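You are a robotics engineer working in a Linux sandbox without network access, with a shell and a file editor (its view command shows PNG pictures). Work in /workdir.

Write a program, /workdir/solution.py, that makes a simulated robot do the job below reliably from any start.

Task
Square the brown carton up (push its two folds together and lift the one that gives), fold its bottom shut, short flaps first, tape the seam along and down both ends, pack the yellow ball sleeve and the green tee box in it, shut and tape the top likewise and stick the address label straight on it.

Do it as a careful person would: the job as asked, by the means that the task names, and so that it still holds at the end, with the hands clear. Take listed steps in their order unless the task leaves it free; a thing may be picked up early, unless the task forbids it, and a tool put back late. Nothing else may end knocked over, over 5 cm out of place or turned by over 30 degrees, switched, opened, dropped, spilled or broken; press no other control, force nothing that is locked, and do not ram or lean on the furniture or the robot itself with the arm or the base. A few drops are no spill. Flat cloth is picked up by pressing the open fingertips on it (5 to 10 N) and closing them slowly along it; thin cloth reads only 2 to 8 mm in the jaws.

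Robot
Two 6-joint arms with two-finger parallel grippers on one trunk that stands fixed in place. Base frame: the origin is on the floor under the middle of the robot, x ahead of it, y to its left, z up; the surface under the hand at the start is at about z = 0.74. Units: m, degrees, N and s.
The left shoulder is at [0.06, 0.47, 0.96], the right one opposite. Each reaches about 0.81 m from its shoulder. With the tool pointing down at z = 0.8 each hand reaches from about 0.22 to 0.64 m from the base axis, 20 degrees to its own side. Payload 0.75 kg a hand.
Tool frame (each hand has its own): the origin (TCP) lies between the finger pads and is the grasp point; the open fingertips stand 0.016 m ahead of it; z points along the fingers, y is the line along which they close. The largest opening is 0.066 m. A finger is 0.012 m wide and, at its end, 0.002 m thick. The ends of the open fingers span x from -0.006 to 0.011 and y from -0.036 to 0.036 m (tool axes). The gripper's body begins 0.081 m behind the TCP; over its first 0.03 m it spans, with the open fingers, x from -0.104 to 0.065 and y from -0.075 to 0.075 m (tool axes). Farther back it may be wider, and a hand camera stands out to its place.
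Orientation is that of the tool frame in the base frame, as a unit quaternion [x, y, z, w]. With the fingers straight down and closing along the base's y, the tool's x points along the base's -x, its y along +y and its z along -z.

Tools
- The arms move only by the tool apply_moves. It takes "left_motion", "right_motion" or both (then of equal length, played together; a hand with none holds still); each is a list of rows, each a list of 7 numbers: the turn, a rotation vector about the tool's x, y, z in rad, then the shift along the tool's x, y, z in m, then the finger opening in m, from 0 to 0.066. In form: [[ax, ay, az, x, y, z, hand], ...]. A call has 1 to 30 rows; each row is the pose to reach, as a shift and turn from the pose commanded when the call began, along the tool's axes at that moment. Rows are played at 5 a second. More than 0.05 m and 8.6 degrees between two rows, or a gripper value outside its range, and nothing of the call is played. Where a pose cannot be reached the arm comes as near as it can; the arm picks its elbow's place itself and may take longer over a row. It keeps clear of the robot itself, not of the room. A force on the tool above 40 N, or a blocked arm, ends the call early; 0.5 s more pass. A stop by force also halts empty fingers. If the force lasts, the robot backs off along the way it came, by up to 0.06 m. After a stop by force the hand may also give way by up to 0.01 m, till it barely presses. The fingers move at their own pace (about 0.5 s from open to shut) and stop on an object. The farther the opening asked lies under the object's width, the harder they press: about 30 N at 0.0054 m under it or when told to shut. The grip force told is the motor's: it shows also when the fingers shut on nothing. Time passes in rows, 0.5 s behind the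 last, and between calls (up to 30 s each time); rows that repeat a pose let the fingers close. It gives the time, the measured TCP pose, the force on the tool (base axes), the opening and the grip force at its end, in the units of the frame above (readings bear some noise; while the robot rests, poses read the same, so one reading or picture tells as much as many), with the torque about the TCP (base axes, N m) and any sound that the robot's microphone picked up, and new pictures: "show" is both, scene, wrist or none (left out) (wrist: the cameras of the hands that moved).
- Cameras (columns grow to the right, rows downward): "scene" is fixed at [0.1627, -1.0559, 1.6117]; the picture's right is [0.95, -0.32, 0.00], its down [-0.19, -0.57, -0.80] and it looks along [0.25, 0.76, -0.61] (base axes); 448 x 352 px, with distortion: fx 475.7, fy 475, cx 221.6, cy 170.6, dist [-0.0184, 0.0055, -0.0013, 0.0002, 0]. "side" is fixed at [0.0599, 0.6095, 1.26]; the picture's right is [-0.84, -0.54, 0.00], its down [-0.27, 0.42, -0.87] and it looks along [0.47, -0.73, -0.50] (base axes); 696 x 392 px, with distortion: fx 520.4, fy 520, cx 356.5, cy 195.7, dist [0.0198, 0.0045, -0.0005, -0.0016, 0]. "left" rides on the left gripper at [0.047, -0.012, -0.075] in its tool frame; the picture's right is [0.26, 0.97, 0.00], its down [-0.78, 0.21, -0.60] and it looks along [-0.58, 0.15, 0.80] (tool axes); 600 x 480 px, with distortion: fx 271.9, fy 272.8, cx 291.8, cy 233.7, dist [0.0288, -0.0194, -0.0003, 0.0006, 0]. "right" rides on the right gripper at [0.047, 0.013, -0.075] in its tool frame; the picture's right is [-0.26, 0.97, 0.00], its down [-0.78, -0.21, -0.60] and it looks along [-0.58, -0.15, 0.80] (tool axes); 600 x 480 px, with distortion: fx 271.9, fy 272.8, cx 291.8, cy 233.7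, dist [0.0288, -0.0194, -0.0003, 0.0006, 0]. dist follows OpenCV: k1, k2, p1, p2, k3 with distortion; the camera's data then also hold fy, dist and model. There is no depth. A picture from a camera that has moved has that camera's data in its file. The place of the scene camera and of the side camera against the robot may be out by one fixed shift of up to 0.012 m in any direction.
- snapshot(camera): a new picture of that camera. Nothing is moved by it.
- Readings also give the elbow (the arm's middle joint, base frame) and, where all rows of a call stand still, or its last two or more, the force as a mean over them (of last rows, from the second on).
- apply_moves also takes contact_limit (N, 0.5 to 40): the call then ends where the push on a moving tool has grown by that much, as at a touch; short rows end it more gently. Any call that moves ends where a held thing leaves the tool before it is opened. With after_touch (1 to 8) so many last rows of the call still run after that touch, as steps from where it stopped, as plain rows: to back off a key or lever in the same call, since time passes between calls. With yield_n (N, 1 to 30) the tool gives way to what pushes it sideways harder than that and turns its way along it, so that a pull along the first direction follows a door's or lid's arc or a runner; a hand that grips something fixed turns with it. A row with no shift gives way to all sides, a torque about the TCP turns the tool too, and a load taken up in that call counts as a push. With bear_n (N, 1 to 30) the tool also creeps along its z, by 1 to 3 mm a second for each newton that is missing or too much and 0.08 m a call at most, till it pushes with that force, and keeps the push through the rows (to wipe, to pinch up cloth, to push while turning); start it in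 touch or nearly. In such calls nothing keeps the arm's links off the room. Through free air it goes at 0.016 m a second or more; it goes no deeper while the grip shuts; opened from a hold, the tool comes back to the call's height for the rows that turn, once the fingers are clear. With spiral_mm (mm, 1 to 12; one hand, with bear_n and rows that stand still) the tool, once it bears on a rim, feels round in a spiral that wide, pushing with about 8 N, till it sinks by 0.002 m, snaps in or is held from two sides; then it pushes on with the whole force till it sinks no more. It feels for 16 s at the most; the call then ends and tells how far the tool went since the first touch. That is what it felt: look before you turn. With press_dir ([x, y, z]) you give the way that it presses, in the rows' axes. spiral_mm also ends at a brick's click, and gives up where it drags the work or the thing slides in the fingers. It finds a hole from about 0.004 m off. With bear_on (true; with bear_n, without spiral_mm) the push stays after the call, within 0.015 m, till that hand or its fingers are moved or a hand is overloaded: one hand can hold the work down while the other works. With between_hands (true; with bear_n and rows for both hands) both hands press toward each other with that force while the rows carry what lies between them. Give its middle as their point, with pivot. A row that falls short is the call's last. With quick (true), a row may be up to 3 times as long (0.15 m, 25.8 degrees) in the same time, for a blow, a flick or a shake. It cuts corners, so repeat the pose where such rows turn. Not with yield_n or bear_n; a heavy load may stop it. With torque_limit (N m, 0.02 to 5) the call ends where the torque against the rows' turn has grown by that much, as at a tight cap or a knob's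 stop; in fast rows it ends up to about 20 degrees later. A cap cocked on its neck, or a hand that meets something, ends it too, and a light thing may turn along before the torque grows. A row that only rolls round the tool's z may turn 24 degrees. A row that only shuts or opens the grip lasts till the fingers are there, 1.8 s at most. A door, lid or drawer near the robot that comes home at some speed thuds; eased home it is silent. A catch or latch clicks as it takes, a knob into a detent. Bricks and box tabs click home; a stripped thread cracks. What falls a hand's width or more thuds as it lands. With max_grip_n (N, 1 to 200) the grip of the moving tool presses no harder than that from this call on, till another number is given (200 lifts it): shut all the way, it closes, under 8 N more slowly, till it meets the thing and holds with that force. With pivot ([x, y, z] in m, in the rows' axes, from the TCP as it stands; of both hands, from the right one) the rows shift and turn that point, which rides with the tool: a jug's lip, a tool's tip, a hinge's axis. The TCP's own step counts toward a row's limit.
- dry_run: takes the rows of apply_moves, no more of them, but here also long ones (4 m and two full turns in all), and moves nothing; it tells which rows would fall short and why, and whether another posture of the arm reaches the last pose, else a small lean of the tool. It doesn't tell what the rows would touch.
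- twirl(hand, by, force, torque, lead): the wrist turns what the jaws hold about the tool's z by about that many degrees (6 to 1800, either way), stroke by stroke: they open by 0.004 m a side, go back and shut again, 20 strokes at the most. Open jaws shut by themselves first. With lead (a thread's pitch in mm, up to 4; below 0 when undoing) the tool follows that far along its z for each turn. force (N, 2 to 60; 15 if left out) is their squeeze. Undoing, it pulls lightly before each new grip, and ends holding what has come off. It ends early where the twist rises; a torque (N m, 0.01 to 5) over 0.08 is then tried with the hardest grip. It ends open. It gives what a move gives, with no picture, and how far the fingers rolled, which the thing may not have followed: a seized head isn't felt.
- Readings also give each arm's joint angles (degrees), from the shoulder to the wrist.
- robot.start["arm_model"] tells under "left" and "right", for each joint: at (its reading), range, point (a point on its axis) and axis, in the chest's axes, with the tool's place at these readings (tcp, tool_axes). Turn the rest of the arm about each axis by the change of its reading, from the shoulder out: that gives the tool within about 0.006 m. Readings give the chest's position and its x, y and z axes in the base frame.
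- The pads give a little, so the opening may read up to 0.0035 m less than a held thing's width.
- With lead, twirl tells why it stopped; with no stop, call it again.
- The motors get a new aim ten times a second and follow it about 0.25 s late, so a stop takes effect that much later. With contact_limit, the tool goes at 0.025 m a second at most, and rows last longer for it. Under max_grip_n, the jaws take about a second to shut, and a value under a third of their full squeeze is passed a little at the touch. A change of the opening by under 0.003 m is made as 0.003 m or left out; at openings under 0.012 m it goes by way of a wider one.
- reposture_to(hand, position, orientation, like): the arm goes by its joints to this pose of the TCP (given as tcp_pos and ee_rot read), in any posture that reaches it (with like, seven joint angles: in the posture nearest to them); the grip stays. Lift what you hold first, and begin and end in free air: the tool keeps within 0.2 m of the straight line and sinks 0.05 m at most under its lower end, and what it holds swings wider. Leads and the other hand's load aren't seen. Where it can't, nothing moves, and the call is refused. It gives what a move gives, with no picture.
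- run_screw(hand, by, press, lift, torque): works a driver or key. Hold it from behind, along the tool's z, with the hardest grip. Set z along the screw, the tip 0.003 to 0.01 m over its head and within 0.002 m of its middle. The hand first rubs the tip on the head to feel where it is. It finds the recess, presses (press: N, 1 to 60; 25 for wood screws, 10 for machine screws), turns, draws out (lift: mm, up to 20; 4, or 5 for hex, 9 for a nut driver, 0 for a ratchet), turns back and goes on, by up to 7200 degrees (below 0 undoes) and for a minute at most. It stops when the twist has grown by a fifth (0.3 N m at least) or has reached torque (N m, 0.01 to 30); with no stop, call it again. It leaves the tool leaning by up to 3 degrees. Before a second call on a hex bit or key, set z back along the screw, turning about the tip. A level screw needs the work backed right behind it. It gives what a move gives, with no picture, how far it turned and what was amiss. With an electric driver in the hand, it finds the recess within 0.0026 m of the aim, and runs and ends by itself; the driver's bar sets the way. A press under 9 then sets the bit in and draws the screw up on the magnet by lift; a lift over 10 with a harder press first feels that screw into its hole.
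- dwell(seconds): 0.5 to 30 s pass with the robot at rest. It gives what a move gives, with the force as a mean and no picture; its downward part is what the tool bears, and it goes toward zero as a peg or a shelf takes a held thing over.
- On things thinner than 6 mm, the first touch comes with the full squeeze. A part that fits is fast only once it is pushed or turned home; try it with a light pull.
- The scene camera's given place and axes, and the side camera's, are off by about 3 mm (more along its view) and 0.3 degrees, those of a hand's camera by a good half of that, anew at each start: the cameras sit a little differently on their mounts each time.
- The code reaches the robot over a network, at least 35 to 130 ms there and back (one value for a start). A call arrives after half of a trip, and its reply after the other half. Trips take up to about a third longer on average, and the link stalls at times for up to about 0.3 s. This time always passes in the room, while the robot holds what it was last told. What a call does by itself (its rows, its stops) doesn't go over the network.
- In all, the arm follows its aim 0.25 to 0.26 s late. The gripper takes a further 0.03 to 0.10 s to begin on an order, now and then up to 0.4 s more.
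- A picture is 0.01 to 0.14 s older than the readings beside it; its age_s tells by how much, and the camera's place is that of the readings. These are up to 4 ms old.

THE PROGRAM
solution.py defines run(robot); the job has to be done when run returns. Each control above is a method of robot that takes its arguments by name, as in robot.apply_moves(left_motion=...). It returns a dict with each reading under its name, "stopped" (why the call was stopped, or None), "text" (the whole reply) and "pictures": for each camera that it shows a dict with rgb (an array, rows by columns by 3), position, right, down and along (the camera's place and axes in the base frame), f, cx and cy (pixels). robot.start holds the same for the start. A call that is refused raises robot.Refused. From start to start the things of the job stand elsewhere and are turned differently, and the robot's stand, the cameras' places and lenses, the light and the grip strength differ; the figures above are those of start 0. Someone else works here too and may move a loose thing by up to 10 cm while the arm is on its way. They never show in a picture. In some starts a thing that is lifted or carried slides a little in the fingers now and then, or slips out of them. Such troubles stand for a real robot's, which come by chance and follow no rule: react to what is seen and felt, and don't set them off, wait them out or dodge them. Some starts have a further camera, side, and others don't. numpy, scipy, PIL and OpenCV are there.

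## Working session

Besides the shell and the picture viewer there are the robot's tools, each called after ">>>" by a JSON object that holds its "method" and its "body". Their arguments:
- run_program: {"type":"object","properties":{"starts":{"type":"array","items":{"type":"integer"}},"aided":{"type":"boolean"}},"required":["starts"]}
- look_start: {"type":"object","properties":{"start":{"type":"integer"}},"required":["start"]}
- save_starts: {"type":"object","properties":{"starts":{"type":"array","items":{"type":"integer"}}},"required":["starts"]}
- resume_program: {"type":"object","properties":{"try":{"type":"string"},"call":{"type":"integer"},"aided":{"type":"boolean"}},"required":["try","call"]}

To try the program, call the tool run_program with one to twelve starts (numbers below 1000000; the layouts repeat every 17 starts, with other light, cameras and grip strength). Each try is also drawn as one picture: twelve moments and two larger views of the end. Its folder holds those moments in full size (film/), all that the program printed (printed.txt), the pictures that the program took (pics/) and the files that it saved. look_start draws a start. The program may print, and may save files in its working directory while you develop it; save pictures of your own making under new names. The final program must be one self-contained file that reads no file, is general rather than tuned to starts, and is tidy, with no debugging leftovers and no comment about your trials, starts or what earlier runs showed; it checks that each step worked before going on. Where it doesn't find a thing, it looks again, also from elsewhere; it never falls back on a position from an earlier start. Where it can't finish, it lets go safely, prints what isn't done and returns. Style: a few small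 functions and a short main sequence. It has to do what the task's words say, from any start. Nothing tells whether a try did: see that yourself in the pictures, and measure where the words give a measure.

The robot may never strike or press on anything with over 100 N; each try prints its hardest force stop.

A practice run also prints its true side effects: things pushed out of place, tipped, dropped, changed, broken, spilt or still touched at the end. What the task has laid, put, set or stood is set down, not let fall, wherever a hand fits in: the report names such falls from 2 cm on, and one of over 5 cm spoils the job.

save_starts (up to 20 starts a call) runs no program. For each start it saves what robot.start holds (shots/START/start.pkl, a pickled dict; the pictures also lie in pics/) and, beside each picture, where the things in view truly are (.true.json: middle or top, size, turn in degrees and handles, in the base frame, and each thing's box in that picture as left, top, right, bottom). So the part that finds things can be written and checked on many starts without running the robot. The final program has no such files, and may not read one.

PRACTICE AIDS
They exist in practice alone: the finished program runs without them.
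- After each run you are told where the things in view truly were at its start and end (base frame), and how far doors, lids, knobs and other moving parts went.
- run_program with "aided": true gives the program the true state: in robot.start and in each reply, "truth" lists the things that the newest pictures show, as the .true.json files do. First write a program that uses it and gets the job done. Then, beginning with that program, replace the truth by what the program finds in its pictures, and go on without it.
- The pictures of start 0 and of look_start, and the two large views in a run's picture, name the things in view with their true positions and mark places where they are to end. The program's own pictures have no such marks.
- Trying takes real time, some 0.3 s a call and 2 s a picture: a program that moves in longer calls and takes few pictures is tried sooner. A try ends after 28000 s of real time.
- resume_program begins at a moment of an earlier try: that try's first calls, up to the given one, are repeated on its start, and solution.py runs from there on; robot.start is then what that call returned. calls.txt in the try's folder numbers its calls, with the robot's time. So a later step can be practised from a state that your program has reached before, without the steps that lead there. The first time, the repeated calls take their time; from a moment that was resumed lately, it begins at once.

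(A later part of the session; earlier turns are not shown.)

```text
start 188: the program ran to its end; ended at 1510 s after 1217 calls; force stops 0; side effects: none; picture: runs/144_start188/film.png
truly, at the start (base frame, m): brown carton middle [0.398, -0.217, 0.742], turned -58.0 degrees; yellow ball sleeve middle [0.407, 0.009, 0.763], turned 156.0 degrees; brown carton inside top [0.36, -0.241, 0.818], turned -58.0 degrees; green tee box middle [0.398, 0.155, 0.755], turned 121.0 degrees; address label middle [0.556, 0.024, 0.815], turned -75.0 degrees; brown carton left wall middle [0.382, -0.192, 0.748], turned to 2.0 degrees (shut 90.0, open 0.0); brown carton left bottom flap middle [0.31, -0.237, 0.748], turned to 0.0 degrees (shut 90.0, open 0.0); brown carton front bottom flap middle [0.323, -0.265, 0.742], turned to 0.0 degrees (shut 90.0, open 0.0); brown carton left top flap middle [0.454, -0.146, 0.748], turned to 0.0 degrees (shut 90.0, open 0.0); brown carton front top flap middle [0.473, -0.17, 0.742], turned to 0.0 degrees (shut 90.0, open 0.0); brown carton back wall middle [0.478, -0.344, 0.751], turned to 178.0 degrees (shut 90.0, open 0.0); brown carton back bottom flap middle [0.403, -0.391, 0.751], turned to 0.0 degrees (shut 90.0, open 0.0); brown carton back top flap middle [0.553, -0.296, 0.751], turned to 0.0 degrees (shut 90.0, open 0.0); brown carton right wall middle [0.494, -0.369, 0.744], turned to 2.0 degrees (shut 90.0, open 0.0); brown carton right bottom flap middle [0.422, -0.415, 0.744], turned to -0.0 degrees (shut 90.0, open 0.0); brown carton right top flap middle [0.566, -0.324, 0.744], turned to -0.0 degrees (shut 90.0, open 0.0)
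truly, at the end (base frame, m): brown carton middle [0.466, -0.081, 0.792], turned -91.0 degrees; address label middle [0.351, -0.076, 0.845], turned -1.0 degrees; brown carton right top flap middle [0.389, -0.149, 0.839], turned to 89.9 degrees (shut 90.0, open 0.0); brown carton left top flap middle [0.39, -0.012, 0.837], turned to 93.4 degrees (shut 90.0, open 0.0); brown carton back top flap middle [0.351, -0.08, 0.843], turned to 90.3 degrees (shut 90.0, open 0.0); brown carton left wall middle [0.391, 0.026, 0.792], turned to 90.0 degrees (shut 90.0, open 0.0); brown carton right wall middle [0.388, -0.187, 0.792], turned to 90.0 degrees (shut 90.0, open 0.0); brown carton front top flap middle [0.428, -0.081, 0.843], turned to 90.2 degrees (shut 90.0, open 0.0); brown carton back wall middle [0.313, -0.079, 0.792], turned to 90.0 degrees (shut 90.0, open 0.0); brown carton back bottom flap middle [0.351, -0.08, 0.742], turned to 90.0 degrees (shut 90.0, open 0.0); brown carton front bottom flap middle [0.428, -0.081, 0.742], turned to 90.0 degrees (shut 90.0, open 0.0); label feeder middle [0.59, 0.033, 0.777], turned -75.0 degrees
truly, parts that move: brown carton left wall turns from 90 (shut) to 0 (open) degrees: 2 at the start, 2 to 134.2 on the way, 90 at the end; brown carton left bottom flap turns from 90 (shut) to 0 (open) degrees: 0 at the start, -4.1 to 98.6 on the way, 89.7 at the end; brown carton front bottom flap turns from 90 (shut) to 0 (open) degrees: 0 at the start, -1.5 to 90.3 on the way, 90 at the end; brown carton left top flap turns from 90 (shut) to 0 (open) degrees: 0 at the start, 0 to 172 on the way, 93.4 at the end; brown carton front top flap turns from 90 (shut) to 0 (open) degrees: 0 at the start, -4.8 to 90.3 on the way, 90.2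 at the end; brown carton back wall turns from 90 (shut) to 0 (open) degrees: 178 at the start, 45.8 to 178 on the way, 90 at the end; brown carton back bottom flap turns from 90 (shut) to 0 (open) degrees: 0 at the start, -2.4 to 90.3 on the way, 90 at the end; brown carton back top flap turns from 90 (shut) to 0 (open) degrees: 0 at the start, -1.3 to 90.3 on the way, 90.3 at the end

start 177: the program ran to its end; ended at 1441 s after 1084 calls; force stops 0; side effects: none; picture: runs/144_start177/film.png
truly, at the start (base frame, m): brown carton middle [0.456, -0.105, 0.742], turned -114.0 degrees; yellow ball sleeve middle [0.322, 0.142, 0.763], turned 96.0 degrees; brown carton inside top [0.415, -0.087, 0.818], turned -114.0 degrees; green tee box middle [0.432, 0.183, 0.755], turned 52.0 degrees; address label middle [0.567, 0.15, 0.815], turned -108.0 degrees; brown carton front bottom flap middle [0.375, -0.069, 0.742], turned to 0.0 degrees (shut 90.0, open 0.0); brown carton left bottom flap middle [0.39, -0.043, 0.748], turned to 0.0 degrees (shut 90.0, open 0.0); brown carton back bottom flap middle [0.314, -0.207, 0.751], turned to 0.0 degrees (shut 90.0, open 0.0); brown carton left wall middle [0.468, -0.078, 0.748], turned to 2.0 degrees (shut 90.0, open 0.0); brown carton right bottom flap middle [0.306, -0.236, 0.744], turned to -0.0 degrees (shut 90.0, open 0.0); brown carton back wall middle [0.396, -0.242, 0.751], turned to 178.0 degrees (shut 90.0, open 0.0); brown carton right wall middle [0.383, -0.27, 0.744], turned to 2.0 degrees (shut 90.0, open 0.0); label feeder middle [0.6, 0.138, 0.777], turned -108.0 degrees; brown carton left top flap middle [0.546, -0.112, 0.748], turned to 0.0 degrees (shut 90.0, open 0.0);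 brown carton front top flap middle [0.537, -0.141, 0.742], turned to 0.0 degrees (shut 90.0, open 0.0); brown carton back top flap middle [0.477, -0.278, 0.751], turned to 0.0 degrees (shut 90.0, open 0.0)
truly, at the end (base frame, m): brown carton middle [0.486, -0.033, 0.792], turned -89.0 degrees; address label middle [0.368, -0.04, 0.845], turned -177.0 degrees; brown carton right top flap middle [0.411, -0.104, 0.839], turned to 90.0 degrees (shut 90.0, open 0.0); brown carton left top flap middle [0.408, 0.034, 0.836], turned to 95.3 degrees (shut 90.0, open 0.0); brown carton back top flap middle [0.371, -0.036, 0.843], turned to 90.3 degrees (shut 90.0, open 0.0); brown carton right wall middle [0.412, -0.142, 0.792], turned to 90.1 degrees (shut 90.0, open 0.0); brown carton left wall middle [0.407, 0.072, 0.792], turned to 90.1 degrees (shut 90.0, open 0.0); brown carton front top flap middle [0.448, -0.034, 0.843], turned to 90.3 degrees (shut 90.0, open 0.0); brown carton back wall middle [0.333, -0.037, 0.792], turned to 89.9 degrees (shut 90.0, open 0.0); label feeder middle [0.6, 0.138, 0.777], turned -108.0 degrees; red tape gun middle [0.489, -0.465, 0.769], turned 26.0 degrees
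truly, parts that move: brown carton front bottom flap turns from 90 (shut) to 0 (open) degrees: 0 at the start, -0.5 to 90.3 on the way, 90 at the end; brown carton left bottom flap turns from 90 (shut) to 0 (open) degrees: 0 at the start, -3.6 to 100.9 on the way, 89.7 at the end; brown carton back bottom flap turns from 90 (shut) to 0 (open) degrees: 0 at the start, -1.7 to 90.3 on the way, 90 at the end; brown carton left wall turns from 90 (shut) to 0 (open) degrees: 2 at the start, 2 to 91.7 on the way, 90.1 at the end; brown carton right bottom flap turns from 90 (shut) to 0 (open) degrees: -0 at the start, -0 to 172 on the way, 89.7 at the end; brown carton back wall turns from 90 (shut) to 0 (open) degrees: 178 at the start, 46.3 to 178 on the way, 89.9 at the end; brown carton right wall turns from 90 (shut) to 0 (open) degrees: 2 at the start, 2 to 133.7 on the way, 90.1 at the end; brown carton left top flap turns from 90 (shut) to 0 (open) degrees: 0 at the start, 0 to 172 on the way, 95.3 at the end

start 184: the program ran to its end; ended at 1573 s after 1191 calls; force stops 0; side effects: none; picture: runs/144_start184/film.png
truly, at the start (base frame, m): brown carton middle [0.502, -0.132, 0.742], turned -110.0 degrees; yellow ball sleeve middle [0.363, 0.241, 0.763], turned 85.0 degrees; brown carton inside top [0.46, -0.117, 0.818], turned -110.0 degrees; green tee box middle [0.47, 0.051, 0.755], turned -20.0 degrees; address label middle [0.628, 0.082, 0.815], turned -66.0 degrees; brown carton back bottom flap middle [0.368, -0.243, 0.751], turned to 0.0 degrees (shut 90.0, open 0.0); brown carton right bottom flap middle [0.362, -0.273, 0.744], turned to -0.0 degrees (shut 90.0, open 0.0); brown carton front bottom flap middle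 [0.419, -0.102, 0.742], turned to 0.0 degrees (shut 90.0, open 0.0); brown carton left bottom flap middle [0.433, -0.075, 0.748], turned to 0.0 degrees (shut 90.0, open 0.0); brown carton back wall middle [0.452, -0.273, 0.751], turned to 178.0 degrees (shut 90.0, open 0.0); brown carton right wall middle [0.442, -0.302, 0.744], turned to 2.0 degrees (shut 90.0, open 0.0); brown carton left wall middle [0.512, -0.104, 0.748], turned to 2.0 degrees (shut 90.0, open 0.0); brown carton back top flap middle [0.535, -0.303, 0.751], turned to 0.0 degrees (shut 90.0, open 0.0); brown carton right top flap middle [0.522, -0.33, 0.744], turned to -0.0 degrees (shut 90.0, open 0.0); brown carton front top flap middle [0.586, -0.162, 0.742], turned to 0.0 degrees (shut 90.0, open 0.0); brown carton left top flap middle [0.592, -0.133, 0.748], turned to 0.0 degrees (shut 90.0, open 0.0)
truly, at the end (base frame, m): brown carton middle [0.487, -0.04, 0.792], turned -91.0 degrees; address label middle [0.37, -0.039, 0.845], turned 179.0 degrees; brown carton right top flap middle [0.409, -0.107, 0.839], turned to 90.0 degrees (shut 90.0, open 0.0); brown carton left top flap middle [0.411, 0.03, 0.839], turned to 90.0 degrees (shut 90.0, open 0.0); brown carton back top flap middle [0.371, -0.037, 0.843], turned to 90.3 degrees (shut 90.0, open 0.0); brown carton right wall middle [0.408, -0.145, 0.792], turned to 90.0 degrees (shut 90.0, open 0.0); brown carton left wall middle [0.412, 0.068, 0.792], turned to 90.0 degrees (shut 90.0, open 0.0); brown carton front top flap middle [0.449, -0.039, 0.843], turned to 90.2 degrees (shut 90.0, open 0.0); brown carton back wall middle [0.333, -0.036, 0.792], turned to 90.0 degrees (shut 90.0, open 0.0); brown carton back bottom flap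 middle [0.371, -0.037, 0.742], turned to 90.0 degrees (shut 90.0, open 0.0); label feeder middle [0.66, 0.096, 0.777], turned -66.0 degrees
truly, parts that move: brown carton back bottom flap turns from 90 (shut) to 0 (open) degrees: 0 at the start, -1.8 to 90.3 on the way, 90 at the end; brown carton right bottom flap turns from 90 (shut) to 0 (open) degrees: -0 at the start, -0.4 to 172 on the way, 89.7 at the end; brown carton front bottom flap turns from 90 (shut) to 0 (open) degrees: 0 at the start, -1 to 90.3 on the way, 90 at the end; brown carton left bottom flap turns from 90 (shut) to 0 (open) degrees: 0 at the start, -6.1 to 97.7 on the way, 89.7 at the end; brown carton back wall turns from 90 (shut) to 0 (open) degrees: 178 at the start, 46 to 178 on the way, 90 at the end; brown carton right wall turns from 90 (shut) to 0 (open) degrees: 2 at the start, 2 to 134 on the way, 90 at the end; brown carton left wall turns from 90 (shut) to 0 (open) degrees: 2 at the start, 2 to 134 on the way, 90 at the end; brown carton back top flap turns from 90 (shut) to 0 (open) degrees: 0 at the start, -1.1 to 90.3 on the way, 90.3 at the end
Beginning a step anew, as the right hand found nothing to press on.

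start 193: the program ran to its end; ended at 1545 s after 1147 calls; force stops 0; side effects: none; picture: runs/144_start193/film.png
truly, at the start (base frame, m): yellow ball sleeve middle [0.314, 0.039, 0.763], turned -45.0 degrees; brown carton inside top [0.437, -0.196, 0.818], turned -112.0 degrees; green tee box middle [0.459, 0.028, 0.755], turned 68.0 degrees; address label middle [0.562, -0.001, 0.815], turned -99.0 degrees; brown carton back bottom flap middle [0.339, -0.318, 0.751], turned to 0.0 degrees (shut 90.0, open 0.0); brown carton right bottom flap middle [0.332, -0.348, 0.744], turned to -0.0 degrees (shut 90.0, open 0.0); brown carton left bottom flap middle [0.41, -0.153, 0.748], turned to 0.0 degrees (shut 90.0, open 0.0); brown carton back wall middle [0.422, -0.352, 0.751], turned to 178.0 degrees (shut 90.0, open 0.0); label feeder middle [0.597, -0.007, 0.777], turned -99.0 degrees; brown carton front bottom flap middle [0.395, -0.179, 0.742], turned to 0.0 degrees (shut 90.0, open 0.0); brown carton right wall middle [0.41, -0.38, 0.744], turned to 2.0 degrees (shut 90.0, open 0.0); brown carton left wall middle [0.489, -0.185, 0.748], turned to 2.0 degrees (shut 90.0, open 0.0); brown carton back top flap middle [0.504, -0.385, 0.751], turned to 0.0 degrees (shut 90.0, open 0.0); brown carton right top flap middle [0.489, -0.411, 0.744], turned to -0.0 degrees (shut 90.0, open 0.0); brown carton front top flap middle [0.56, -0.246, 0.742], turned to 0.0 degrees (shut 90.0, open 0.0); brown carton left top flap middle [0.568, -0.217, 0.748], turned to 0.0 degrees (shut 90.0, open 0.0)
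truly, at the end (base frame, m): brown carton middle [0.466, -0.094, 0.792], turned -91.0 degrees; address label middle [0.349, -0.095, 0.845], turned -180.0 degrees; brown carton right top flap middle [0.388, -0.162, 0.839], turned to 90.0 degrees (shut 90.0, open 0.0); brown carton left top flap middle [0.39, -0.024, 0.838], turned to 91.2 degrees (shut 90.0, open 0.0); brown carton back top flap middle [0.35, -0.092, 0.843], turned to 90.3 degrees (shut 90.0, open 0.0); brown carton right wall middle [0.387, -0.2, 0.792], turned to 90.0 degrees (shut 90.0, open 0.0); brown carton left wall middle [0.391, 0.014, 0.792], turned to 90.0 degrees (shut 90.0, open 0.0); brown carton front top flap middle [0.428, -0.094, 0.843], turned to 90.2 degrees (shut 90.0, open 0.0); brown carton back wall middle [0.312, -0.092, 0.792], turned to 90.0 degrees (shut 90.0, open 0.0); brown carton back bottom flap middle [0.35, -0.092, 0.742], turned to 90.0 degrees (shut 90.0, open 0.0); label feeder middle [0.597, -0.007, 0.777], turned -99.0 degrees
truly, parts that move: brown carton back bottom flap turns from 90 (shut) to 0 (open) degrees: 0 at the start, -2.6 to 90.3 on the way, 90 at the end; brown carton right bottom flap turns from 90 (shut) to 0 (open) degrees: -0 at the start, -0.4 to 172 on the way, 89.7 at the end; brown carton left bottom flap turns from 90 (shut) to 0 (open) degrees: 0 at the start, -2.1 to 102 on the way, 89.7 at the end; brown carton back wall turns from 90 (shut) to 0 (open) degrees: 178 at the start, 45.8 to 178 on the way, 90 at the end; brown carton front bottom flap turns from 90 (shut) to 0 (open) degrees: 0 at the start, -1 to 90.3 on the way, 90 at the end; brown carton right wall turns from 90 (shut) to 0 (open) degrees: 2 at the start, 2 to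 134.2 on the way, 90 at the end; brown carton left wall turns from 90 (shut) to 0 (open) degrees: 2 at the start, 2 to 134.2 on the way, 90 at the end; brown carton back top flap turns from 90 (shut) to 0 (open) degrees: 0 at the start, -1.5 to 90.3 on the way, 90.3 at the end

start 172: the program ran to its end; ended at 1650 s after 1207 calls; force stops 0; side effects: none; picture: runs/144_start172/film.png
truly, at the start (base frame, m): brown carton middle [0.462, -0.1, 0.742], turned -105.0 degrees; yellow ball sleeve middle [0.345, 0.113, 0.763], turned 105.0 degrees; brown carton inside top [0.419, -0.088, 0.818], turned -105.0 degrees; green tee box middle [0.463, 0.095, 0.755], turned 88.0 degrees; address label middle [0.522, 0.264, 0.815], turned -89.0 degrees; brown carton back bottom flap middle [0.337, -0.221, 0.751], turned to 0.0 degrees (shut 90.0, open 0.0); brown carton right bottom flap middle [0.333, -0.251, 0.744], turned to -0.0 degrees (shut 90.0, open 0.0); brown carton front bottom flap middle [0.376, -0.077, 0.742], turned to 0.0 degrees (shut 90.0, open 0.0); brown carton back wall middle [0.423, -0.245, 0.751], turned to 178.0 degrees (shut 90.0, open 0.0); brown carton left bottom flap middle [0.388, -0.049, 0.748], turned to 0.0 degrees (shut 90.0, open 0.0); label feeder middle [0.558, 0.264, 0.777], turned -89.0 degrees; brown carton right wall middle [0.415, -0.274, 0.744], turned to 2.0 degrees (shut 90.0, open 0.0); brown carton left wall middle [0.47, -0.071, 0.748], turned to 2.0 degrees (shut 90.0, open 0.0); brown carton back top flap middle [0.508, -0.268, 0.751], turned to 0.0 degrees (shut 90.0, open 0.0); brown carton right top flap middle [0.496, -0.296, 0.744], turned to -0.0 degrees (shut 90.0, open 0.0); brown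 carton front top flap middle [0.548, -0.124, 0.742], turned to 0.0 degrees (shut 90.0, open 0.0)
truly, at the end (base frame, m): brown carton middle [0.489, -0.057, 0.792], turned -91.0 degrees; address label middle [0.372, -0.059, 0.845], turned -179.0 degrees; brown carton right top flap middle [0.412, -0.125, 0.839], turned to 90.0 degrees (shut 90.0, open 0.0); brown carton left top flap middle [0.413, 0.013, 0.836], turned to 94.6 degrees (shut 90.0, open 0.0); brown carton back top flap middle [0.374, -0.056, 0.843], turned to 90.3 degrees (shut 90.0, open 0.0); brown carton right wall middle [0.411, -0.163, 0.792], turned to 89.9 degrees (shut 90.0, open 0.0); brown carton left wall middle [0.414, 0.051, 0.792], turned to 89.9 degrees (shut 90.0, open 0.0); brown carton front top flap middle [0.451, -0.056, 0.843], turned to 90.3 degrees (shut 90.0, open 0.0); brown carton back wall middle [0.336, -0.055, 0.792], turned to 90.1 degrees (shut 90.0, open 0.0); brown carton back bottom flap middle [0.374, -0.056, 0.742], turned to 90.0 degrees (shut 90.0, open 0.0); label feeder middle [0.558, 0.264, 0.777], turned -89.0 degrees; red tape gun middle [0.492, -0.523, 0.769], turned 5.0 degrees
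truly, parts that move: brown carton back bottom flap turns from 90 (shut) to 0 (open) degrees: 0 at the start, -2.3 to 90.3 on the way, 90 at the end; brown carton right bottom flap turns from 90 (shut) to 0 (open) degrees: -0 at the start, -0 to 172 on the way, 89.7 at the end; brown carton front bottom flap turns from 90 (shut) to 0 (open) degrees: 0 at the start, -0.3 to 90.3 on the way, 90 at the end; brown carton back wall turns from 90 (shut) to 0 (open) degrees: 178 at the start, 45.7 to 178 on the way, 90.1 at the end; brown carton left bottom flap turns from 90 (shut) to 0 (open) degrees: 0 at the start, -4.6 to 102.2 on the way, 89.7 at the end; brown carton right wall turns from 90 (shut) to 0 (open) degrees: 2 at the start, 2 to 134.3 on the way, 89.9 at the end; brown carton left wall turns from 90 (shut) to 0 (open) degrees: 2 at the start, 2 to 134.3 on the way, 89.9 at the end; brown carton back top flap turns from 90 (shut) to 0 (open) degrees: 0 at the start, -2 to 90.3 on the way, 90.3 at the end
Beginning a step anew, as the tape has gaps.
Beginning a step anew, as the tape has gaps.

start 209: the program ran to its end; ended at 470 s after 334 calls; force stops 0; side effects: none; picture: runs/144_start209/film.png
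truly, at the start (base frame, m): brown carton middle [0.482, -0.173, 0.742], turned -90.0 degrees; yellow ball sleeve middle [0.285, 0.143, 0.763], turned -111.0 degrees; brown carton inside top [0.437, -0.173, 0.818], turned -90.0 degrees; green tee box middle [0.378, 0.068, 0.755], turned 93.0 degrees; address label middle [0.489, 0.018, 0.815], turned -87.0 degrees; brown carton back wall middle [0.483, -0.323, 0.751], turned to 178.0 degrees (shut 90.0, open 0.0); brown carton back bottom flap middle [0.394, -0.324, 0.751], turned to 0.0 degrees (shut 90.0, open 0.0); brown carton right bottom flap middle [0.398, -0.354, 0.744], turned to -0.0 degrees (shut 90.0, open 0.0); brown carton back top flap middle [0.572, -0.322, 0.751], turned to 0.0 degrees (shut 90.0, open 0.0); brown carton front bottom flap middle [0.393, -0.174, 0.742], turned to 0.0 degrees (shut 90.0, open 0.0); brown carton left wall middle [0.482, -0.143, 0.748], turned to 2.0 degrees (shut 90.0, open 0.0); brown carton left bottom flap middle [0.397, -0.143, 0.748], turned to 0.0 degrees (shut 90.0, open 0.0); brown carton front top flap middle [0.571, -0.172, 0.742], turned to 0.0 degrees (shut 90.0, open 0.0); brown carton left top flap middle [0.567, -0.142, 0.748], turned to 0.0 degrees (shut 90.0, open 0.0); label feeder middle [0.524, 0.019, 0.777], turned -87.0 degrees; red tape gun middle [0.518, -0.584, 0.769], turned -7.0 degrees
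truly, at the end (base frame, m): brown carton middle [0.327, -0.188, 0.742], turned -90.0 degrees; yellow ball sleeve middle [0.493, 0.253, 0.763], turned 0.0 degrees; brown carton inside top [0.282, -0.188, 0.818], turned -90.0 degrees; green tee box middle [0.491, 0.341, 0.755], turned -180.0 degrees; address label middle [0.489, 0.018, 0.815], turned -87.0 degrees; brown carton back bottom flap middle [0.238, -0.3, 0.845], turned to 0.0 degrees (shut 90.0, open 0.0); brown carton back wall middle [0.327, -0.3, 0.845], turned to 138.4 degrees (shut 90.0, open 0.0); brown carton right bottom flap middle [0.242, -0.35, 0.792], turned to -0.0 degrees (shut 90.0, open 0.0); brown carton back top flap middle [0.416, -0.3, 0.845], turned to 0.5 degrees (shut 90.0, open 0.0); brown carton right wall middle [0.327, -0.35, 0.792], turned to 41.6 degrees (shut 90.0, open 0.0); brown carton right top flap middle [0.412, -0.35, 0.792], turned to -0.1 degrees (shut 90.0, open 0.0); label feeder middle [0.524, 0.019, 0.777], turned -87.0 degrees; brown carton left top flap middle [0.412, -0.138, 0.795], turned to 0.0 degrees (shut 90.0, open 0.0); brown carton left wall middle [0.327, -0.138, 0.795], turned to 41.6 degrees (shut 90.0, open 0.0)
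truly, parts that move: brown carton back wall turns from 90 (shut) to 0 (open) degrees: 178 at the start, 89.7 to 178 on the way, 138.4 at the end; brown carton back bottom flap turns from 90 (shut) to 0 (open) degrees: 0 at the start, 0 to 0 on the way, 0 at the end; brown carton right bottom flap turns from 90 (shut) to 0 (open) degrees: -0 at the start, -0 to -0 on the way, -0 at the end; brown carton back top flap turns from 90 (shut) to 0 (open) degrees: 0 at the start, 0 to 0.6 on the way, 0.5 at the end; brown carton front bottom flap turns from 90 (shut) to 0 (open) degrees: 0 at the start, 0 to 0 on the way, 0 at the end; brown carton left wall turns from 90 (shut) to 0 (open) degrees: 2 at the start, 2 to 90.3 on the way, 41.6 at the end; brown carton left bottom flap turns from 90 (shut) to 0 (open) degrees: 0 at the start, 0 to 0.4 on the way, 0.3 at the end; brown carton front top flap turns from 90 (shut) to 0 (open) degrees: 0 at the start, 0 to 0 on the way, 0 at the end
Beginning a step anew, as the left hand cannot follow its path.
Beginning a step anew, as the right hand has no room for its work.
Beginning a step anew, as the right hand has no room for its work.
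Beginning a step anew, as the right hand has no room for its work.
Beginning a step anew, as the right hand has no room for its work.
Beginning a step anew, as the right hand has no room for its work.
Stopped: the right hand has no room for its work. Not done: square the carton, stand it up, shut its bottom, tape its bottom, turn it over, pack it, shut its top, tape its top, stick the label on.

start 196: the program ran to its end; ended at 1451 s after 1159 calls; force stops 0; side effects: none; picture: runs/144_start196/film.png
truly, at the start (base frame, m): brown carton middle [0.431, -0.163, 0.742], turned -44.0 degrees; yellow ball sleeve middle [0.385, 0.072, 0.763], turned 43.0 degrees; brown carton inside top [0.4, -0.196, 0.818], turned -44.0 degrees; green tee box middle [0.45, 0.198, 0.755], turned -152.0 degrees; address label middle [0.536, 0.065, 0.815], turned -113.0 degrees; brown carton back bottom flap middle [0.478, -0.331, 0.751], turned to 0.0 degrees (shut 90.0, open 0.0); brown carton front bottom flap middle [0.369, -0.228, 0.742], turned to 0.0 degrees (shut 90.0, open 0.0); brown carton right bottom flap middle [0.503, -0.349, 0.744], turned to -0.0 degrees (shut 90.0, open 0.0); brown carton left bottom flap middle [0.35, -0.204, 0.748], turned to 0.0 degrees (shut 90.0, open 0.0); brown carton back wall middle [0.539, -0.267, 0.751], turned to 178.0 degrees (shut 90.0, open 0.0); brown carton right wall middle [0.561, -0.288, 0.744], turned to 2.0 degrees (shut 90.0, open 0.0); brown carton left wall middle [0.409, -0.143, 0.748], turned to 2.0 degrees (shut 90.0, open 0.0); red tape gun middle [0.469, -0.508, 0.769], turned 18.0 degrees; brown carton back top flap middle [0.6, -0.202, 0.751], turned to 0.0 degrees (shut 90.0, open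 0.0); brown carton right top flap middle [0.62, -0.226, 0.744], turned to -0.0 degrees (shut 90.0, open 0.0); brown carton front top flap middle [0.492, -0.099, 0.742], turned to 0.0 degrees (shut 90.0, open 0.0)
truly, at the end (base frame, m): brown carton middle [0.441, -0.045, 0.792], turned -93.0 degrees; address label middle [0.325, -0.044, 0.845], turned 177.0 degrees; brown carton right top flap middle [0.361, -0.11, 0.839], turned to 89.8 degrees (shut 90.0, open 0.0); brown carton left top flap middle [0.368, 0.028, 0.836], turned to 94.8 degrees (shut 90.0, open 0.0); brown carton back top flap middle [0.326, -0.039, 0.843], turned to 90.1 degrees (shut 90.0, open 0.0); brown carton right wall middle [0.359, -0.148, 0.792], turned to 90.1 degrees (shut 90.0, open 0.0); brown carton left wall middle [0.37, 0.066, 0.792], turned to 90.1 degrees (shut 90.0, open 0.0); brown carton front top flap middle [0.403, -0.043, 0.843], turned to 90.0 degrees (shut 90.0, open 0.0); brown carton back wall middle [0.288, -0.037, 0.792], turned to 89.9 degrees (shut 90.0, open 0.0); brown carton back bottom flap middle [0.326, -0.039, 0.742], turned to 90.0 degrees (shut 90.0, open 0.0); brown carton front bottom flap middle [0.403, -0.043, 0.742], turned to 90.0 degrees (shut 90.0, open 0.0); label feeder middle [0.569, 0.051, 0.777], turned -113.0 degrees; red tape gun middle [0.47, -0.503, 0.769], turned 19.0 degrees
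truly, parts that move: brown carton back bottom flap turns from 90 (shut) to 0 (open) degrees: 0 at the start, -2 to 90.3 on the way, 90 at the end; brown carton front bottom flap turns from 90 (shut) to 0 (open) degrees: 0 at the start, 0 to 90.3 on the way, 90 at the end; brown carton right bottom flap turns from 90 (shut) to 0 (open) degrees: -0 at the start, -0.1 to 172 on the way, 89.7 at the end; brown carton left bottom flap turns from 90 (shut) to 0 (open) degrees: 0 at the start, -4.7 to 100.8 on the way, 89.7 at the end; brown carton back wall turns from 90 (shut) to 0 (open) degrees: 178 at the start, 45 to 178 on the way, 89.9 at the end; brown carton right wall turns from 90 (shut) to 0 (open) degrees: 2 at the start, 2 to 135 on the way, 90.1 at the end; brown carton left wall turns from 90 (shut) to 0 (open) degrees: 2 at the start, 2 to 135 on the way, 90.1 at the end; brown carton back top flap turns from 90 (shut) to 0 (open) degrees: 0 at the start, -1.7 to 90.3 on the way, 90.1 at the end

start 204: the program ran to its end; ended at 1509 s after 1164 calls; force stops 0; side effects: none; picture: runs/144_start204/film.png
truly, at the start (base frame, m): brown carton middle [0.458, -0.162, 0.742], turned -77.0 degrees; yellow ball sleeve middle [0.391, 0.181, 0.763], turned 102.0 degrees; brown carton inside top [0.414, -0.171, 0.818], turned -77.0 degrees; green tee box middle [0.393, 0.055, 0.755], turned 9.0 degrees; address label middle [0.525, 0.099, 0.815], turned -116.0 degrees; brown carton back bottom flap middle [0.404, -0.327, 0.751], turned to 0.0 degrees (shut 90.0, open 0.0); brown carton back wall middle [0.491, -0.308, 0.751], turned to 178.0 degrees (shut 90.0, open 0.0); brown carton front bottom flap middle [0.371, -0.181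, 0.742], turned to 0.0 degrees (shut 90.0, open 0.0); brown carton right bottom flap middle [0.415, -0.356, 0.744], turned to -0.0 degrees (shut 90.0, open 0.0); brown carton left bottom flap middle [0.368, -0.151, 0.748], turned to 0.0 degrees (shut 90.0, open 0.0); brown carton right wall middle [0.497, -0.337, 0.744], turned to 2.0 degrees (shut 90.0, open 0.0); label feeder middle [0.556, 0.084, 0.777], turned -116.0 degrees; brown carton left wall middle [0.451, -0.132, 0.748], turned to 2.0 degrees (shut 90.0, open 0.0); brown carton back top flap middle [0.577, -0.288, 0.751], turned to 0.0 degrees (shut 90.0, open 0.0); brown carton right top flap middle [0.58, -0.318, 0.744], turned to -0.0 degrees (shut 90.0, open 0.0); brown carton front top flap middle [0.544, -0.142, 0.742], turned to 0.0 degrees (shut 90.0, open 0.0)
truly, at the end (base frame, m): brown carton middle [0.473, -0.059, 0.792], turned -88.0 degrees; address label middle [0.355, -0.065, 0.845], turned -177.0 degrees; brown carton right top flap middle [0.399, -0.13, 0.839], turned to 90.0 degrees (shut 90.0, open 0.0); brown carton left top flap middle [0.394, 0.007, 0.837], turned to 93.5 degrees (shut 90.0, open 0.0); brown carton back top flap middle [0.358, -0.063, 0.843], turned to 90.3 degrees (shut 90.0, open 0.0); brown carton left wall middle [0.393, 0.046, 0.792], turned to 89.9 degrees (shut 90.0, open 0.0); brown carton right wall middle [0.4, -0.168, 0.792], turned to 89.9 degrees (shut 90.0, open 0.0); brown carton front top flap middle [0.435, -0.06, 0.843], turned to 90.2 degrees (shut 90.0, open 0.0); brown carton back wall middle [0.32, -0.064, 0.792], turned to 90.1 degrees (shut 90.0, open 0.0); label feeder middle [0.556, 0.084, 0.777], turned -116.0 degrees; brown carton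 back bottom flap middle [0.358, -0.063, 0.742], turned to 90.0 degrees (shut 90.0, open 0.0); red tape gun middle [0.531, -0.494, 0.769], turned 0.0 degrees
truly, parts that move: brown carton back bottom flap turns from 90 (shut) to 0 (open) degrees: 0 at the start, -2.5 to 90.3 on the way, 90 at the end; brown carton back wall turns from 90 (shut) to 0 (open) degrees: 178 at the start, 45.9 to 178 on the way, 90.1 at the end; brown carton front bottom flap turns from 90 (shut) to 0 (open) degrees: 0 at the start, -1.6 to 90.3 on the way, 90 at the end; brown carton right bottom flap turns from 90 (shut) to 0 (open) degrees: -0 at the start, -0.9 to 172 on the way, 89.9 at the end; brown carton left bottom flap turns from 90 (shut) to 0 (open) degrees: 0 at the start, -5.3 to 101.1 on the way, 89.7 at the end; brown carton right wall turns from 90 (shut) to 0 (open) degrees: 2 at the start, 2 to 134.1 on the way, 89.9 at the end; brown carton left wall turns from 90 (shut) to 0 (open) degrees: 2 at the start, 2 to 134.1 on the way, 89.9 at the end; brown carton back top flap turns from 90 (shut) to 0 (open) degrees: 0 at the start, -2.1 to 90.3 on the way, 90.3 at the end

start 226: the program ran to its end; ended at 527 s after 359 calls; force stops 0; side effects: none; picture: runs/144_start226/film.png
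truly, at the start (base frame, m): brown carton middle [0.482, -0.173, 0.742], turned -90.0 degrees; yellow ball sleeve middle [0.285, 0.143, 0.763], turned -111.0 degrees; brown carton inside top [0.437, -0.173, 0.818], turned -90.0 degrees; green tee box middle [0.378, 0.068, 0.755], turned 93.0 degrees; address label middle [0.489, 0.018, 0.815], turned -87.0 degrees; brown carton back bottom flap middle [0.394, -0.323, 0.751], turned to 0.0 degrees (shut 90.0, open 0.0); brown carton right bottom flap middle [0.399, -0.354, 0.744], turned to -0.0 degrees (shut 90.0, open 0.0); brown carton back wall middle [0.483, -0.323, 0.751], turned to 178.0 degrees (shut 90.0, open 0.0); brown carton front bottom flap middle [0.393, -0.174, 0.742], turned to 0.0 degrees (shut 90.0, open 0.0); brown carton left bottom flap middle [0.397, -0.143, 0.748], turned to 0.0 degrees (shut 90.0, open 0.0); brown carton back top flap middle [0.572, -0.322, 0.751], turned to 0.0 degrees (shut 90.0, open 0.0); brown carton left wall middle [0.482, -0.143, 0.748], turned to 2.0 degrees (shut 90.0, open 0.0); brown carton front top flap middle [0.571, -0.172, 0.742], turned to 0.0 degrees (shut 90.0, open 0.0); brown carton left top flap middle [0.567, -0.142, 0.748], turned to 0.0 degrees (shut 90.0, open 0.0); label feeder middle [0.524, 0.019, 0.777], turned -87.0 degrees; red tape gun middle [0.519, -0.584, 0.769], turned -7.0 degrees
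truly, at the end (base frame, m): brown carton middle [0.334, -0.179, 0.742], turned -92.0 degrees; yellow ball sleeve middle [0.494, 0.255, 0.763], turned 1.0 degrees; brown carton inside top [0.289, -0.177, 0.818], turned -92.0 degrees; green tee box middle [0.491, 0.343, 0.755], turned -179.0 degrees; address label middle [0.489, 0.018, 0.815], turned -87.0 degrees; label feeder middle [0.524, 0.019, 0.777], turned -87.0 degrees; brown carton left wall middle [0.335, -0.128, 0.795], turned to 42.1 degrees (shut 90.0, open 0.0); brown carton left top flap middle [0.42, -0.131, 0.795], turned to 0.0 degrees (shut 90.0, open 0.0); brown carton left bottom flap middle [0.25, -0.125, 0.795], turned to 0.2 degrees (shut 90.0, open 0.0); brown carton front top flap middle [0.423, -0.181, 0.742], turned to 0.0 degrees (shut 90.0, open 0.0); brown carton front bottom flap middle [0.245, -0.176, 0.742], turned to 0.1 degrees (shut 90.0, open 0.0); brown carton back wall middle [0.33, -0.29, 0.846], turned to 137.9 degrees (shut 90.0, open 0.0); brown carton back top flap middle [0.419, -0.292, 0.846], turned to 0.5 degrees (shut 90.0, open 0.0); brown carton back bottom flap middle [0.242, -0.287, 0.846], turned to 0.0 degrees (shut 90.0, open 0.0)
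truly, parts that move: brown carton back bottom flap turns from 90 (shut) to 0 (open) degrees: 0 at the start, 0 to 0 on the way, 0 at the end; brown carton right bottom flap turns from 90 (shut) to 0 (open) degrees: -0 at the start, -0 to -0 on the way, -0 at the end; brown carton back wall turns from 90 (shut) to 0 (open) degrees: 178 at the start, 89.1 to 178 on the way, 137.9 at the end; brown carton front bottom flap turns from 90 (shut) to 0 (open) degrees: 0 at the start, 0 to 0.1 on the way, 0.1 at the end; brown carton left bottom flap turns from 90 (shut) to 0 (open) degrees: 0 at the start, 0 to 0.4 on the way, 0.2 at the end; brown carton back top flap turns from 90 (shut) to 0 (open) degrees: 0 at the start, 0 to 0.6 on the way, 0.5 at the end; brown carton left wall turns from 90 (shut) to 0 (open) degrees: 2 at the start, 2 to 90.9 on the way, 42.1 at the end; brown carton front top flap turns from 90 (shut) to 0 (open) degrees: 0 at the start, 0 to 0 on the way, 0 at the end
Beginning a step anew, as the carton is not to be seen.
Beginning a step anew, as the left hand cannot follow its path.
Stopped: the carton is lost. Not done: square the carton, stand it up, shut its bottom, tape its bottom, turn it over, pack it, shut its top, tape its top, stick the label on.
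```

```bash
cd /workdir/new; grep -n "def plan_places" -A60 e_steps.py; grep -n "def squaring_room" -A75 e_steps.py; cat /tmp/s2.py; cat /tmp/s3.py
```

```text
1046:def plan_places(rig):
1047-    """Choose where the carton is folded and taped, stood up, squared, and packed, and what room all that takes."""
1048-    fixed = rig.furniture[1:] + rig.feeder.boxes() + rig.gun.boxes()
1049-    rig.gun_place = rig.gun.T
1050-    places = [pose(p, rot(Z, a) @ axes(-X, x=Y)) for a in range(-20, 41, 10)
1051-              for p in grid(np.arange(0.32, 0.52, 0.02), np.arange(-0.32, -0.09, 0.025))]
1052-    with supposing(rig, things=[rig.feeder, rig.gun]):
1053-        rig.bench = best_place(rig, fixed, turning_room, np.array([0.41, -0.04]), (2, 4), partial(flipping_cost, rig))
1054-        rig.standing_place = moved(rig.bench, -0.04 * Y)
1055-        rig.squaring_place = min(places, key=partial(squaring_cost, rig))
1056-    rig.packing_place = best_place(rig, fixed, carton_room, np.array([rig.bench[0, 3], 0.03]), (2, 12))
1057-    flat = rig.carton.placed(rig.squaring_place)
1058-    rig.work_room = (turning_room(rig.bench) + carton_room(rig.packing_place) + sum(squaring_room(rig, flat), [])
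1059-                     + carried(rig.bench, [block([0, -0.06, 0], [0.32, 0.06, 0.1])])
1060-                     + carried(flat.T @ flat.wall(2), [block([-0.25, 0, -0.06], [0, 0.1, 0.06])]))
1061-
1062-
1063-def clear_bench(rig, _):
1064-    plan_places(rig)
1065-    for thing in sorted((rig.sleeve, rig.tees), key=partial(effort, rig.left)):
1066-        attempt(park, rig, thing)
1067-    rig.left.watch(rig.carton)
1019:def squaring_room(rig, flat):
1020-    """What the flat carton sweeps on its way to where it lies, and what it sweeps as it is squared there."""
1021-    way = [pose(blend(rig.carton.T, flat.T, drawn)[:3, 3], blend(rig.carton.T, flat.T, swung_by)[:3, :3])
1022-           for drawn, swung_by in ((0.3, 0), (0.6, 0.3), (1, 0.5))]
1023-    return ([box for T in way for box in flat.placed(T).boxes()],
1024-            [box for skew in (flat.skew, *range(30, 136, 15)) for box in flat.skewed(skew).boxes()])
1025-
1026-
1027-def squaring_cost(rig, place):
1028-    flat, fixed = rig.carton.placed(place, skew=2.0), rig.furniture[1:] + rig.boxes()
1029-    way, swept = squaring_room(rig, flat)
1030-    cost = lacking(gap(way, fixed), 0.02) + lacking(gap(swept, fixed), 0.02) + 3 * lacking(gap(swept, rig.feeder.looks()), 0.02)
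1031-    cost += lacking(min(at(place, [x, 0, 0.04])[0] for x in (-0.2, 0.2)) - rig.near_edge, 0.02)
1032-    cost += angle(place, rig.carton.T) / 100 + distance(place, rig.bench)
1033-    cost += sum(lacking(LONGEST_LEVER - lever(flat, side), 0.04) for side in SIDES)
1034-    for arm, skew, path, options in (
1035-            (rig.left, 45, lambda k: [at_low_fold(flat, 0.012, 0, 0, k)], [(-1,), (1,)]),
1036-            (rig.left, 90, lambda: [on_upper_wall(flat, 90, "left")], [()]),
1037-            (rig.right, 90, lambda: [at_high_fold(flat, skew, 0.012) for skew in (0, 45, 90)], [()]),
1038-            (rig.right, 135, lambda: [on_upper_wall(flat, skew, "right") for skew in (80, 135)], [()]),
1039-            (rig.right, 80, partial(carrying, flat.skewed(80), rig.standing_place), CARRYING[:10])):
1040-        if cost > 5:
1041-            return cost + 100
1042-        cost += arm.choose(path, options, boxes=fixed + flat.skewed(skew).boxes(), margin=0.02)[0]
1043-    return cost
1044-
1045-
1046-def plan_places(rig):
1047-    """Choose where the carton is folded and taped, stood up, squared, and packed, and what room all that takes."""
1048-    fixed = rig.furniture[1:] + rig.feeder.boxes() + rig.gun.boxes()
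1049-    rig.gun_place = rig.gun.T
1050-    places = [pose(p, rot(Z, a) @ axes(-X, x=Y)) for a in range(-20, 41, 10)
1051-              for p in grid(np.arange(0.32, 0.52, 0.02), np.arange(-0.32, -0.09, 0.025))]
1052-    with supposing(rig, things=[rig.feeder, rig.gun]):
1053-        rig.bench = best_place(rig, fixed, turning_room, np.array([0.41, -0.04]), (2, 4), partial(flipping_cost, rig))
1054-        rig.standing_place = moved(rig.bench, -0.04 * Y)
1055-        rig.squaring_place = min(places, key=partial(squaring_cost, rig))
1056-    rig.packing_place = best_place(rig, fixed, carton_room, np.array([rig.bench[0, 3], 0.03]), (2, 12))
1057-    flat = rig.carton.placed(rig.squaring_place)
1058-    rig.work_room = (turning_room(rig.bench) + carton_room(rig.packing_place) + sum(squaring_room(rig, flat), [])
1059-                     + carried(rig.bench, [block([0, -0.06, 0], [0.32, 0.06, 0.1])])
1060-                     + carried(flat.T @ flat.wall(2), [block([-0.25, 0, -0.06], [0, 0.1, 0.06])]))
1061-
1062-
1063-def clear_bench(rig, _):
1064-    plan_places(rig)
1065-    for thing in sorted((rig.sleeve, rig.tees), key=partial(effort, rig.left)):
1066-        attempt(park, rig, thing)
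1067-    rig.left.watch(rig.carton)
import sys
exec(open('/workdir/new/rp.py').read())
import re
for run in sys.argv[1:]:
    t=open(f'/workdir/runs/{run}/log.txt').read()
    call=int(re.search(r'#(\d+) see (slide/drag|square/push_folds)',t).group(1))
    rig, views, things, k = loc(run, call)
    print(run, int(run[-3:])%17, 'edge', round(rig.near_edge,3), 'place', mm(rig.squaring_place[:2,3]), round(bearing(rig.squaring_place[:,0])), 'label gap', int(1000*gap(squaring_room(rig, rig.carton.placed(rig.squaring_place))[1], rig.feeder.looks())))
    places = [pose(p, rot(Z, a) @ axes(-X, x=Y)) for a in range(-20, 41, 10)
              for p in grid(np.arange(0.32, 0.52, 0.02), np.arange(-0.32, -0.09, 0.025))]
    with supposing(rig, things=[rig.feeder, rig.gun]):
        cs=sorted([(squaring_cost(rig,p),i) for i,p in enumerate(places)])
        for c,i in cs[:1 if np.allclose(places[cs[0][1]], rig.squaring_place) else 6]:
            p=places[i]; flat, fixed = rig.carton.placed(p, skew=2.0), rig.furniture[1:] + rig.boxes()
            print('  ', round(c,2), mm(p[:2,3]), round(bearing(p[:,0])), [int(1000*gap(b,fixed)) for b in squaring_room(rig,flat)], int(1000*gap(squaring_room(rig,flat)[1], rig.feeder.looks())),
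                  'edge', int(1000*(min(at(p, [x, 0, 0.04])[0] for x in (-0.2, 0.2)) - rig.near_edge)), 'lever', [int(1000*lever(flat,s)) for s in SIDES], flush=True)
import sys
exec(open('/workdir/new/rp.py').read())
import re
run=sys.argv[1]; xs,ys,As=eval(sys.argv[2])
t=open(f'/workdir/runs/{run}/log.txt').read()
call=int(re.search(r'#(\d+) see (slide/drag|square/push_folds)',t).group(1))
rig, views, things, k = loc(run, call)
print(run,[mm(corners([b])[[0,-1]]) for b in rig.furniture])
places = [pose(p, rot(Z, a) @ axes(-X, x=Y)) for a in As for p in grid(xs, ys)]
log=[]
ch=Arm.choose
def choose(*a,**k):
    r=ch(*a,**k); log.append(round(float(r[0]),2)); return r
Arm.choose=choose
with supposing(rig, things=[rig.feeder, rig.gun]):
    out=[]
    for p in places:
        log.clear(); c=squaring_cost(rig,p); flat, fixed = rig.carton.placed(p, skew=2.0), rig.furniture[1:] + rig.boxes()
        out.append((round(c,2), mm(p[:2,3]), round(bearing(p[:,0])), [int(1000*gap(b,fixed)) for b in squaring_room(rig,flat)], int(1000*gap(squaring_room(rig,flat)[1], rig.feeder.looks())), list(log)))
    for o in sorted(out)[:12]: print('  ',*o)
```

```bash
cd /workdir; ls; ls -d */144* */*144* 2>/dev/null | head -20; cat lg.sh; cat mont.py
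```

```text
__pycache__
dev
final_a.py
final_b.py
final_c.py
final_d.py
last.sh
lg.sh
mont.py
new
new_081
new_093
new_104
new_113
new_116
new_124
new_128
new_132
new_134
new_138
new_140
new_143
new_144
pics
runs
sc.py
shots
sm.sh
solution.py
start0
v
runs/140_start144
runs/144_start172
runs/144_start172
runs/144_start177
runs/144_start177
runs/144_start179
runs/144_start179
runs/144_start184
runs/144_start184
runs/144_start187
runs/144_start187
runs/144_start188
runs/144_start188
runs/144_start192
runs/144_start192
runs/144_start193
runs/144_start193
runs/144_start196
runs/144_start196
runs/144_start204
#!/bin/bash
# lg.sh RUN [from-pattern]: compact log
for d in /workdir/runs/$1*; do echo "--- $(basename $d)"; sed -n "/${2:-.}/,\$p" $d/log.txt | sed -E 's/ (sc|ri|le|si)( (sc|ri|le|si))* d=/ d=/; s/ \[-?[0-2] -?[0-2] -?[0-2]\] \[-?[0-2] -?[0-2] -?[0-2]\]//; s/ +/ /g; s/-0\b/0/g; s/ carton / /' | cut -c1-${W:-190}; done
import sys, cv2, numpy as np
def mont(files, out, cols=4, scale=1.0):
    ims=[cv2.imread(f) for f in files]
    ims=[cv2.resize(i,None,fx=scale,fy=scale,interpolation=cv2.INTER_CUBIC if scale>1 else cv2.INTER_AREA) for i in ims]
    h=max(i.shape[0] for i in ims); w=max(i.shape[1] for i in ims)
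    rows=(len(ims)+cols-1)//cols
    M=np.zeros((rows*h,cols*w,3),np.uint8)
    for k,i in enumerate(ims):
        r,c=divmod(k,cols)
        M[r*h:r*h+i.shape[0],c*w:c*w+i.shape[1]]=i
        cv2.putText(M,'/'.join(files[k].split('/')[-3:])[-30:],(c*w+3,r*h+14),0,0.45,(0,0,255),1)
    cv2.imwrite(out,M)
if __name__=='__main__':
    mont(sys.argv[4:],sys.argv[1],int(sys.argv[2]),float(sys.argv[3]))
```

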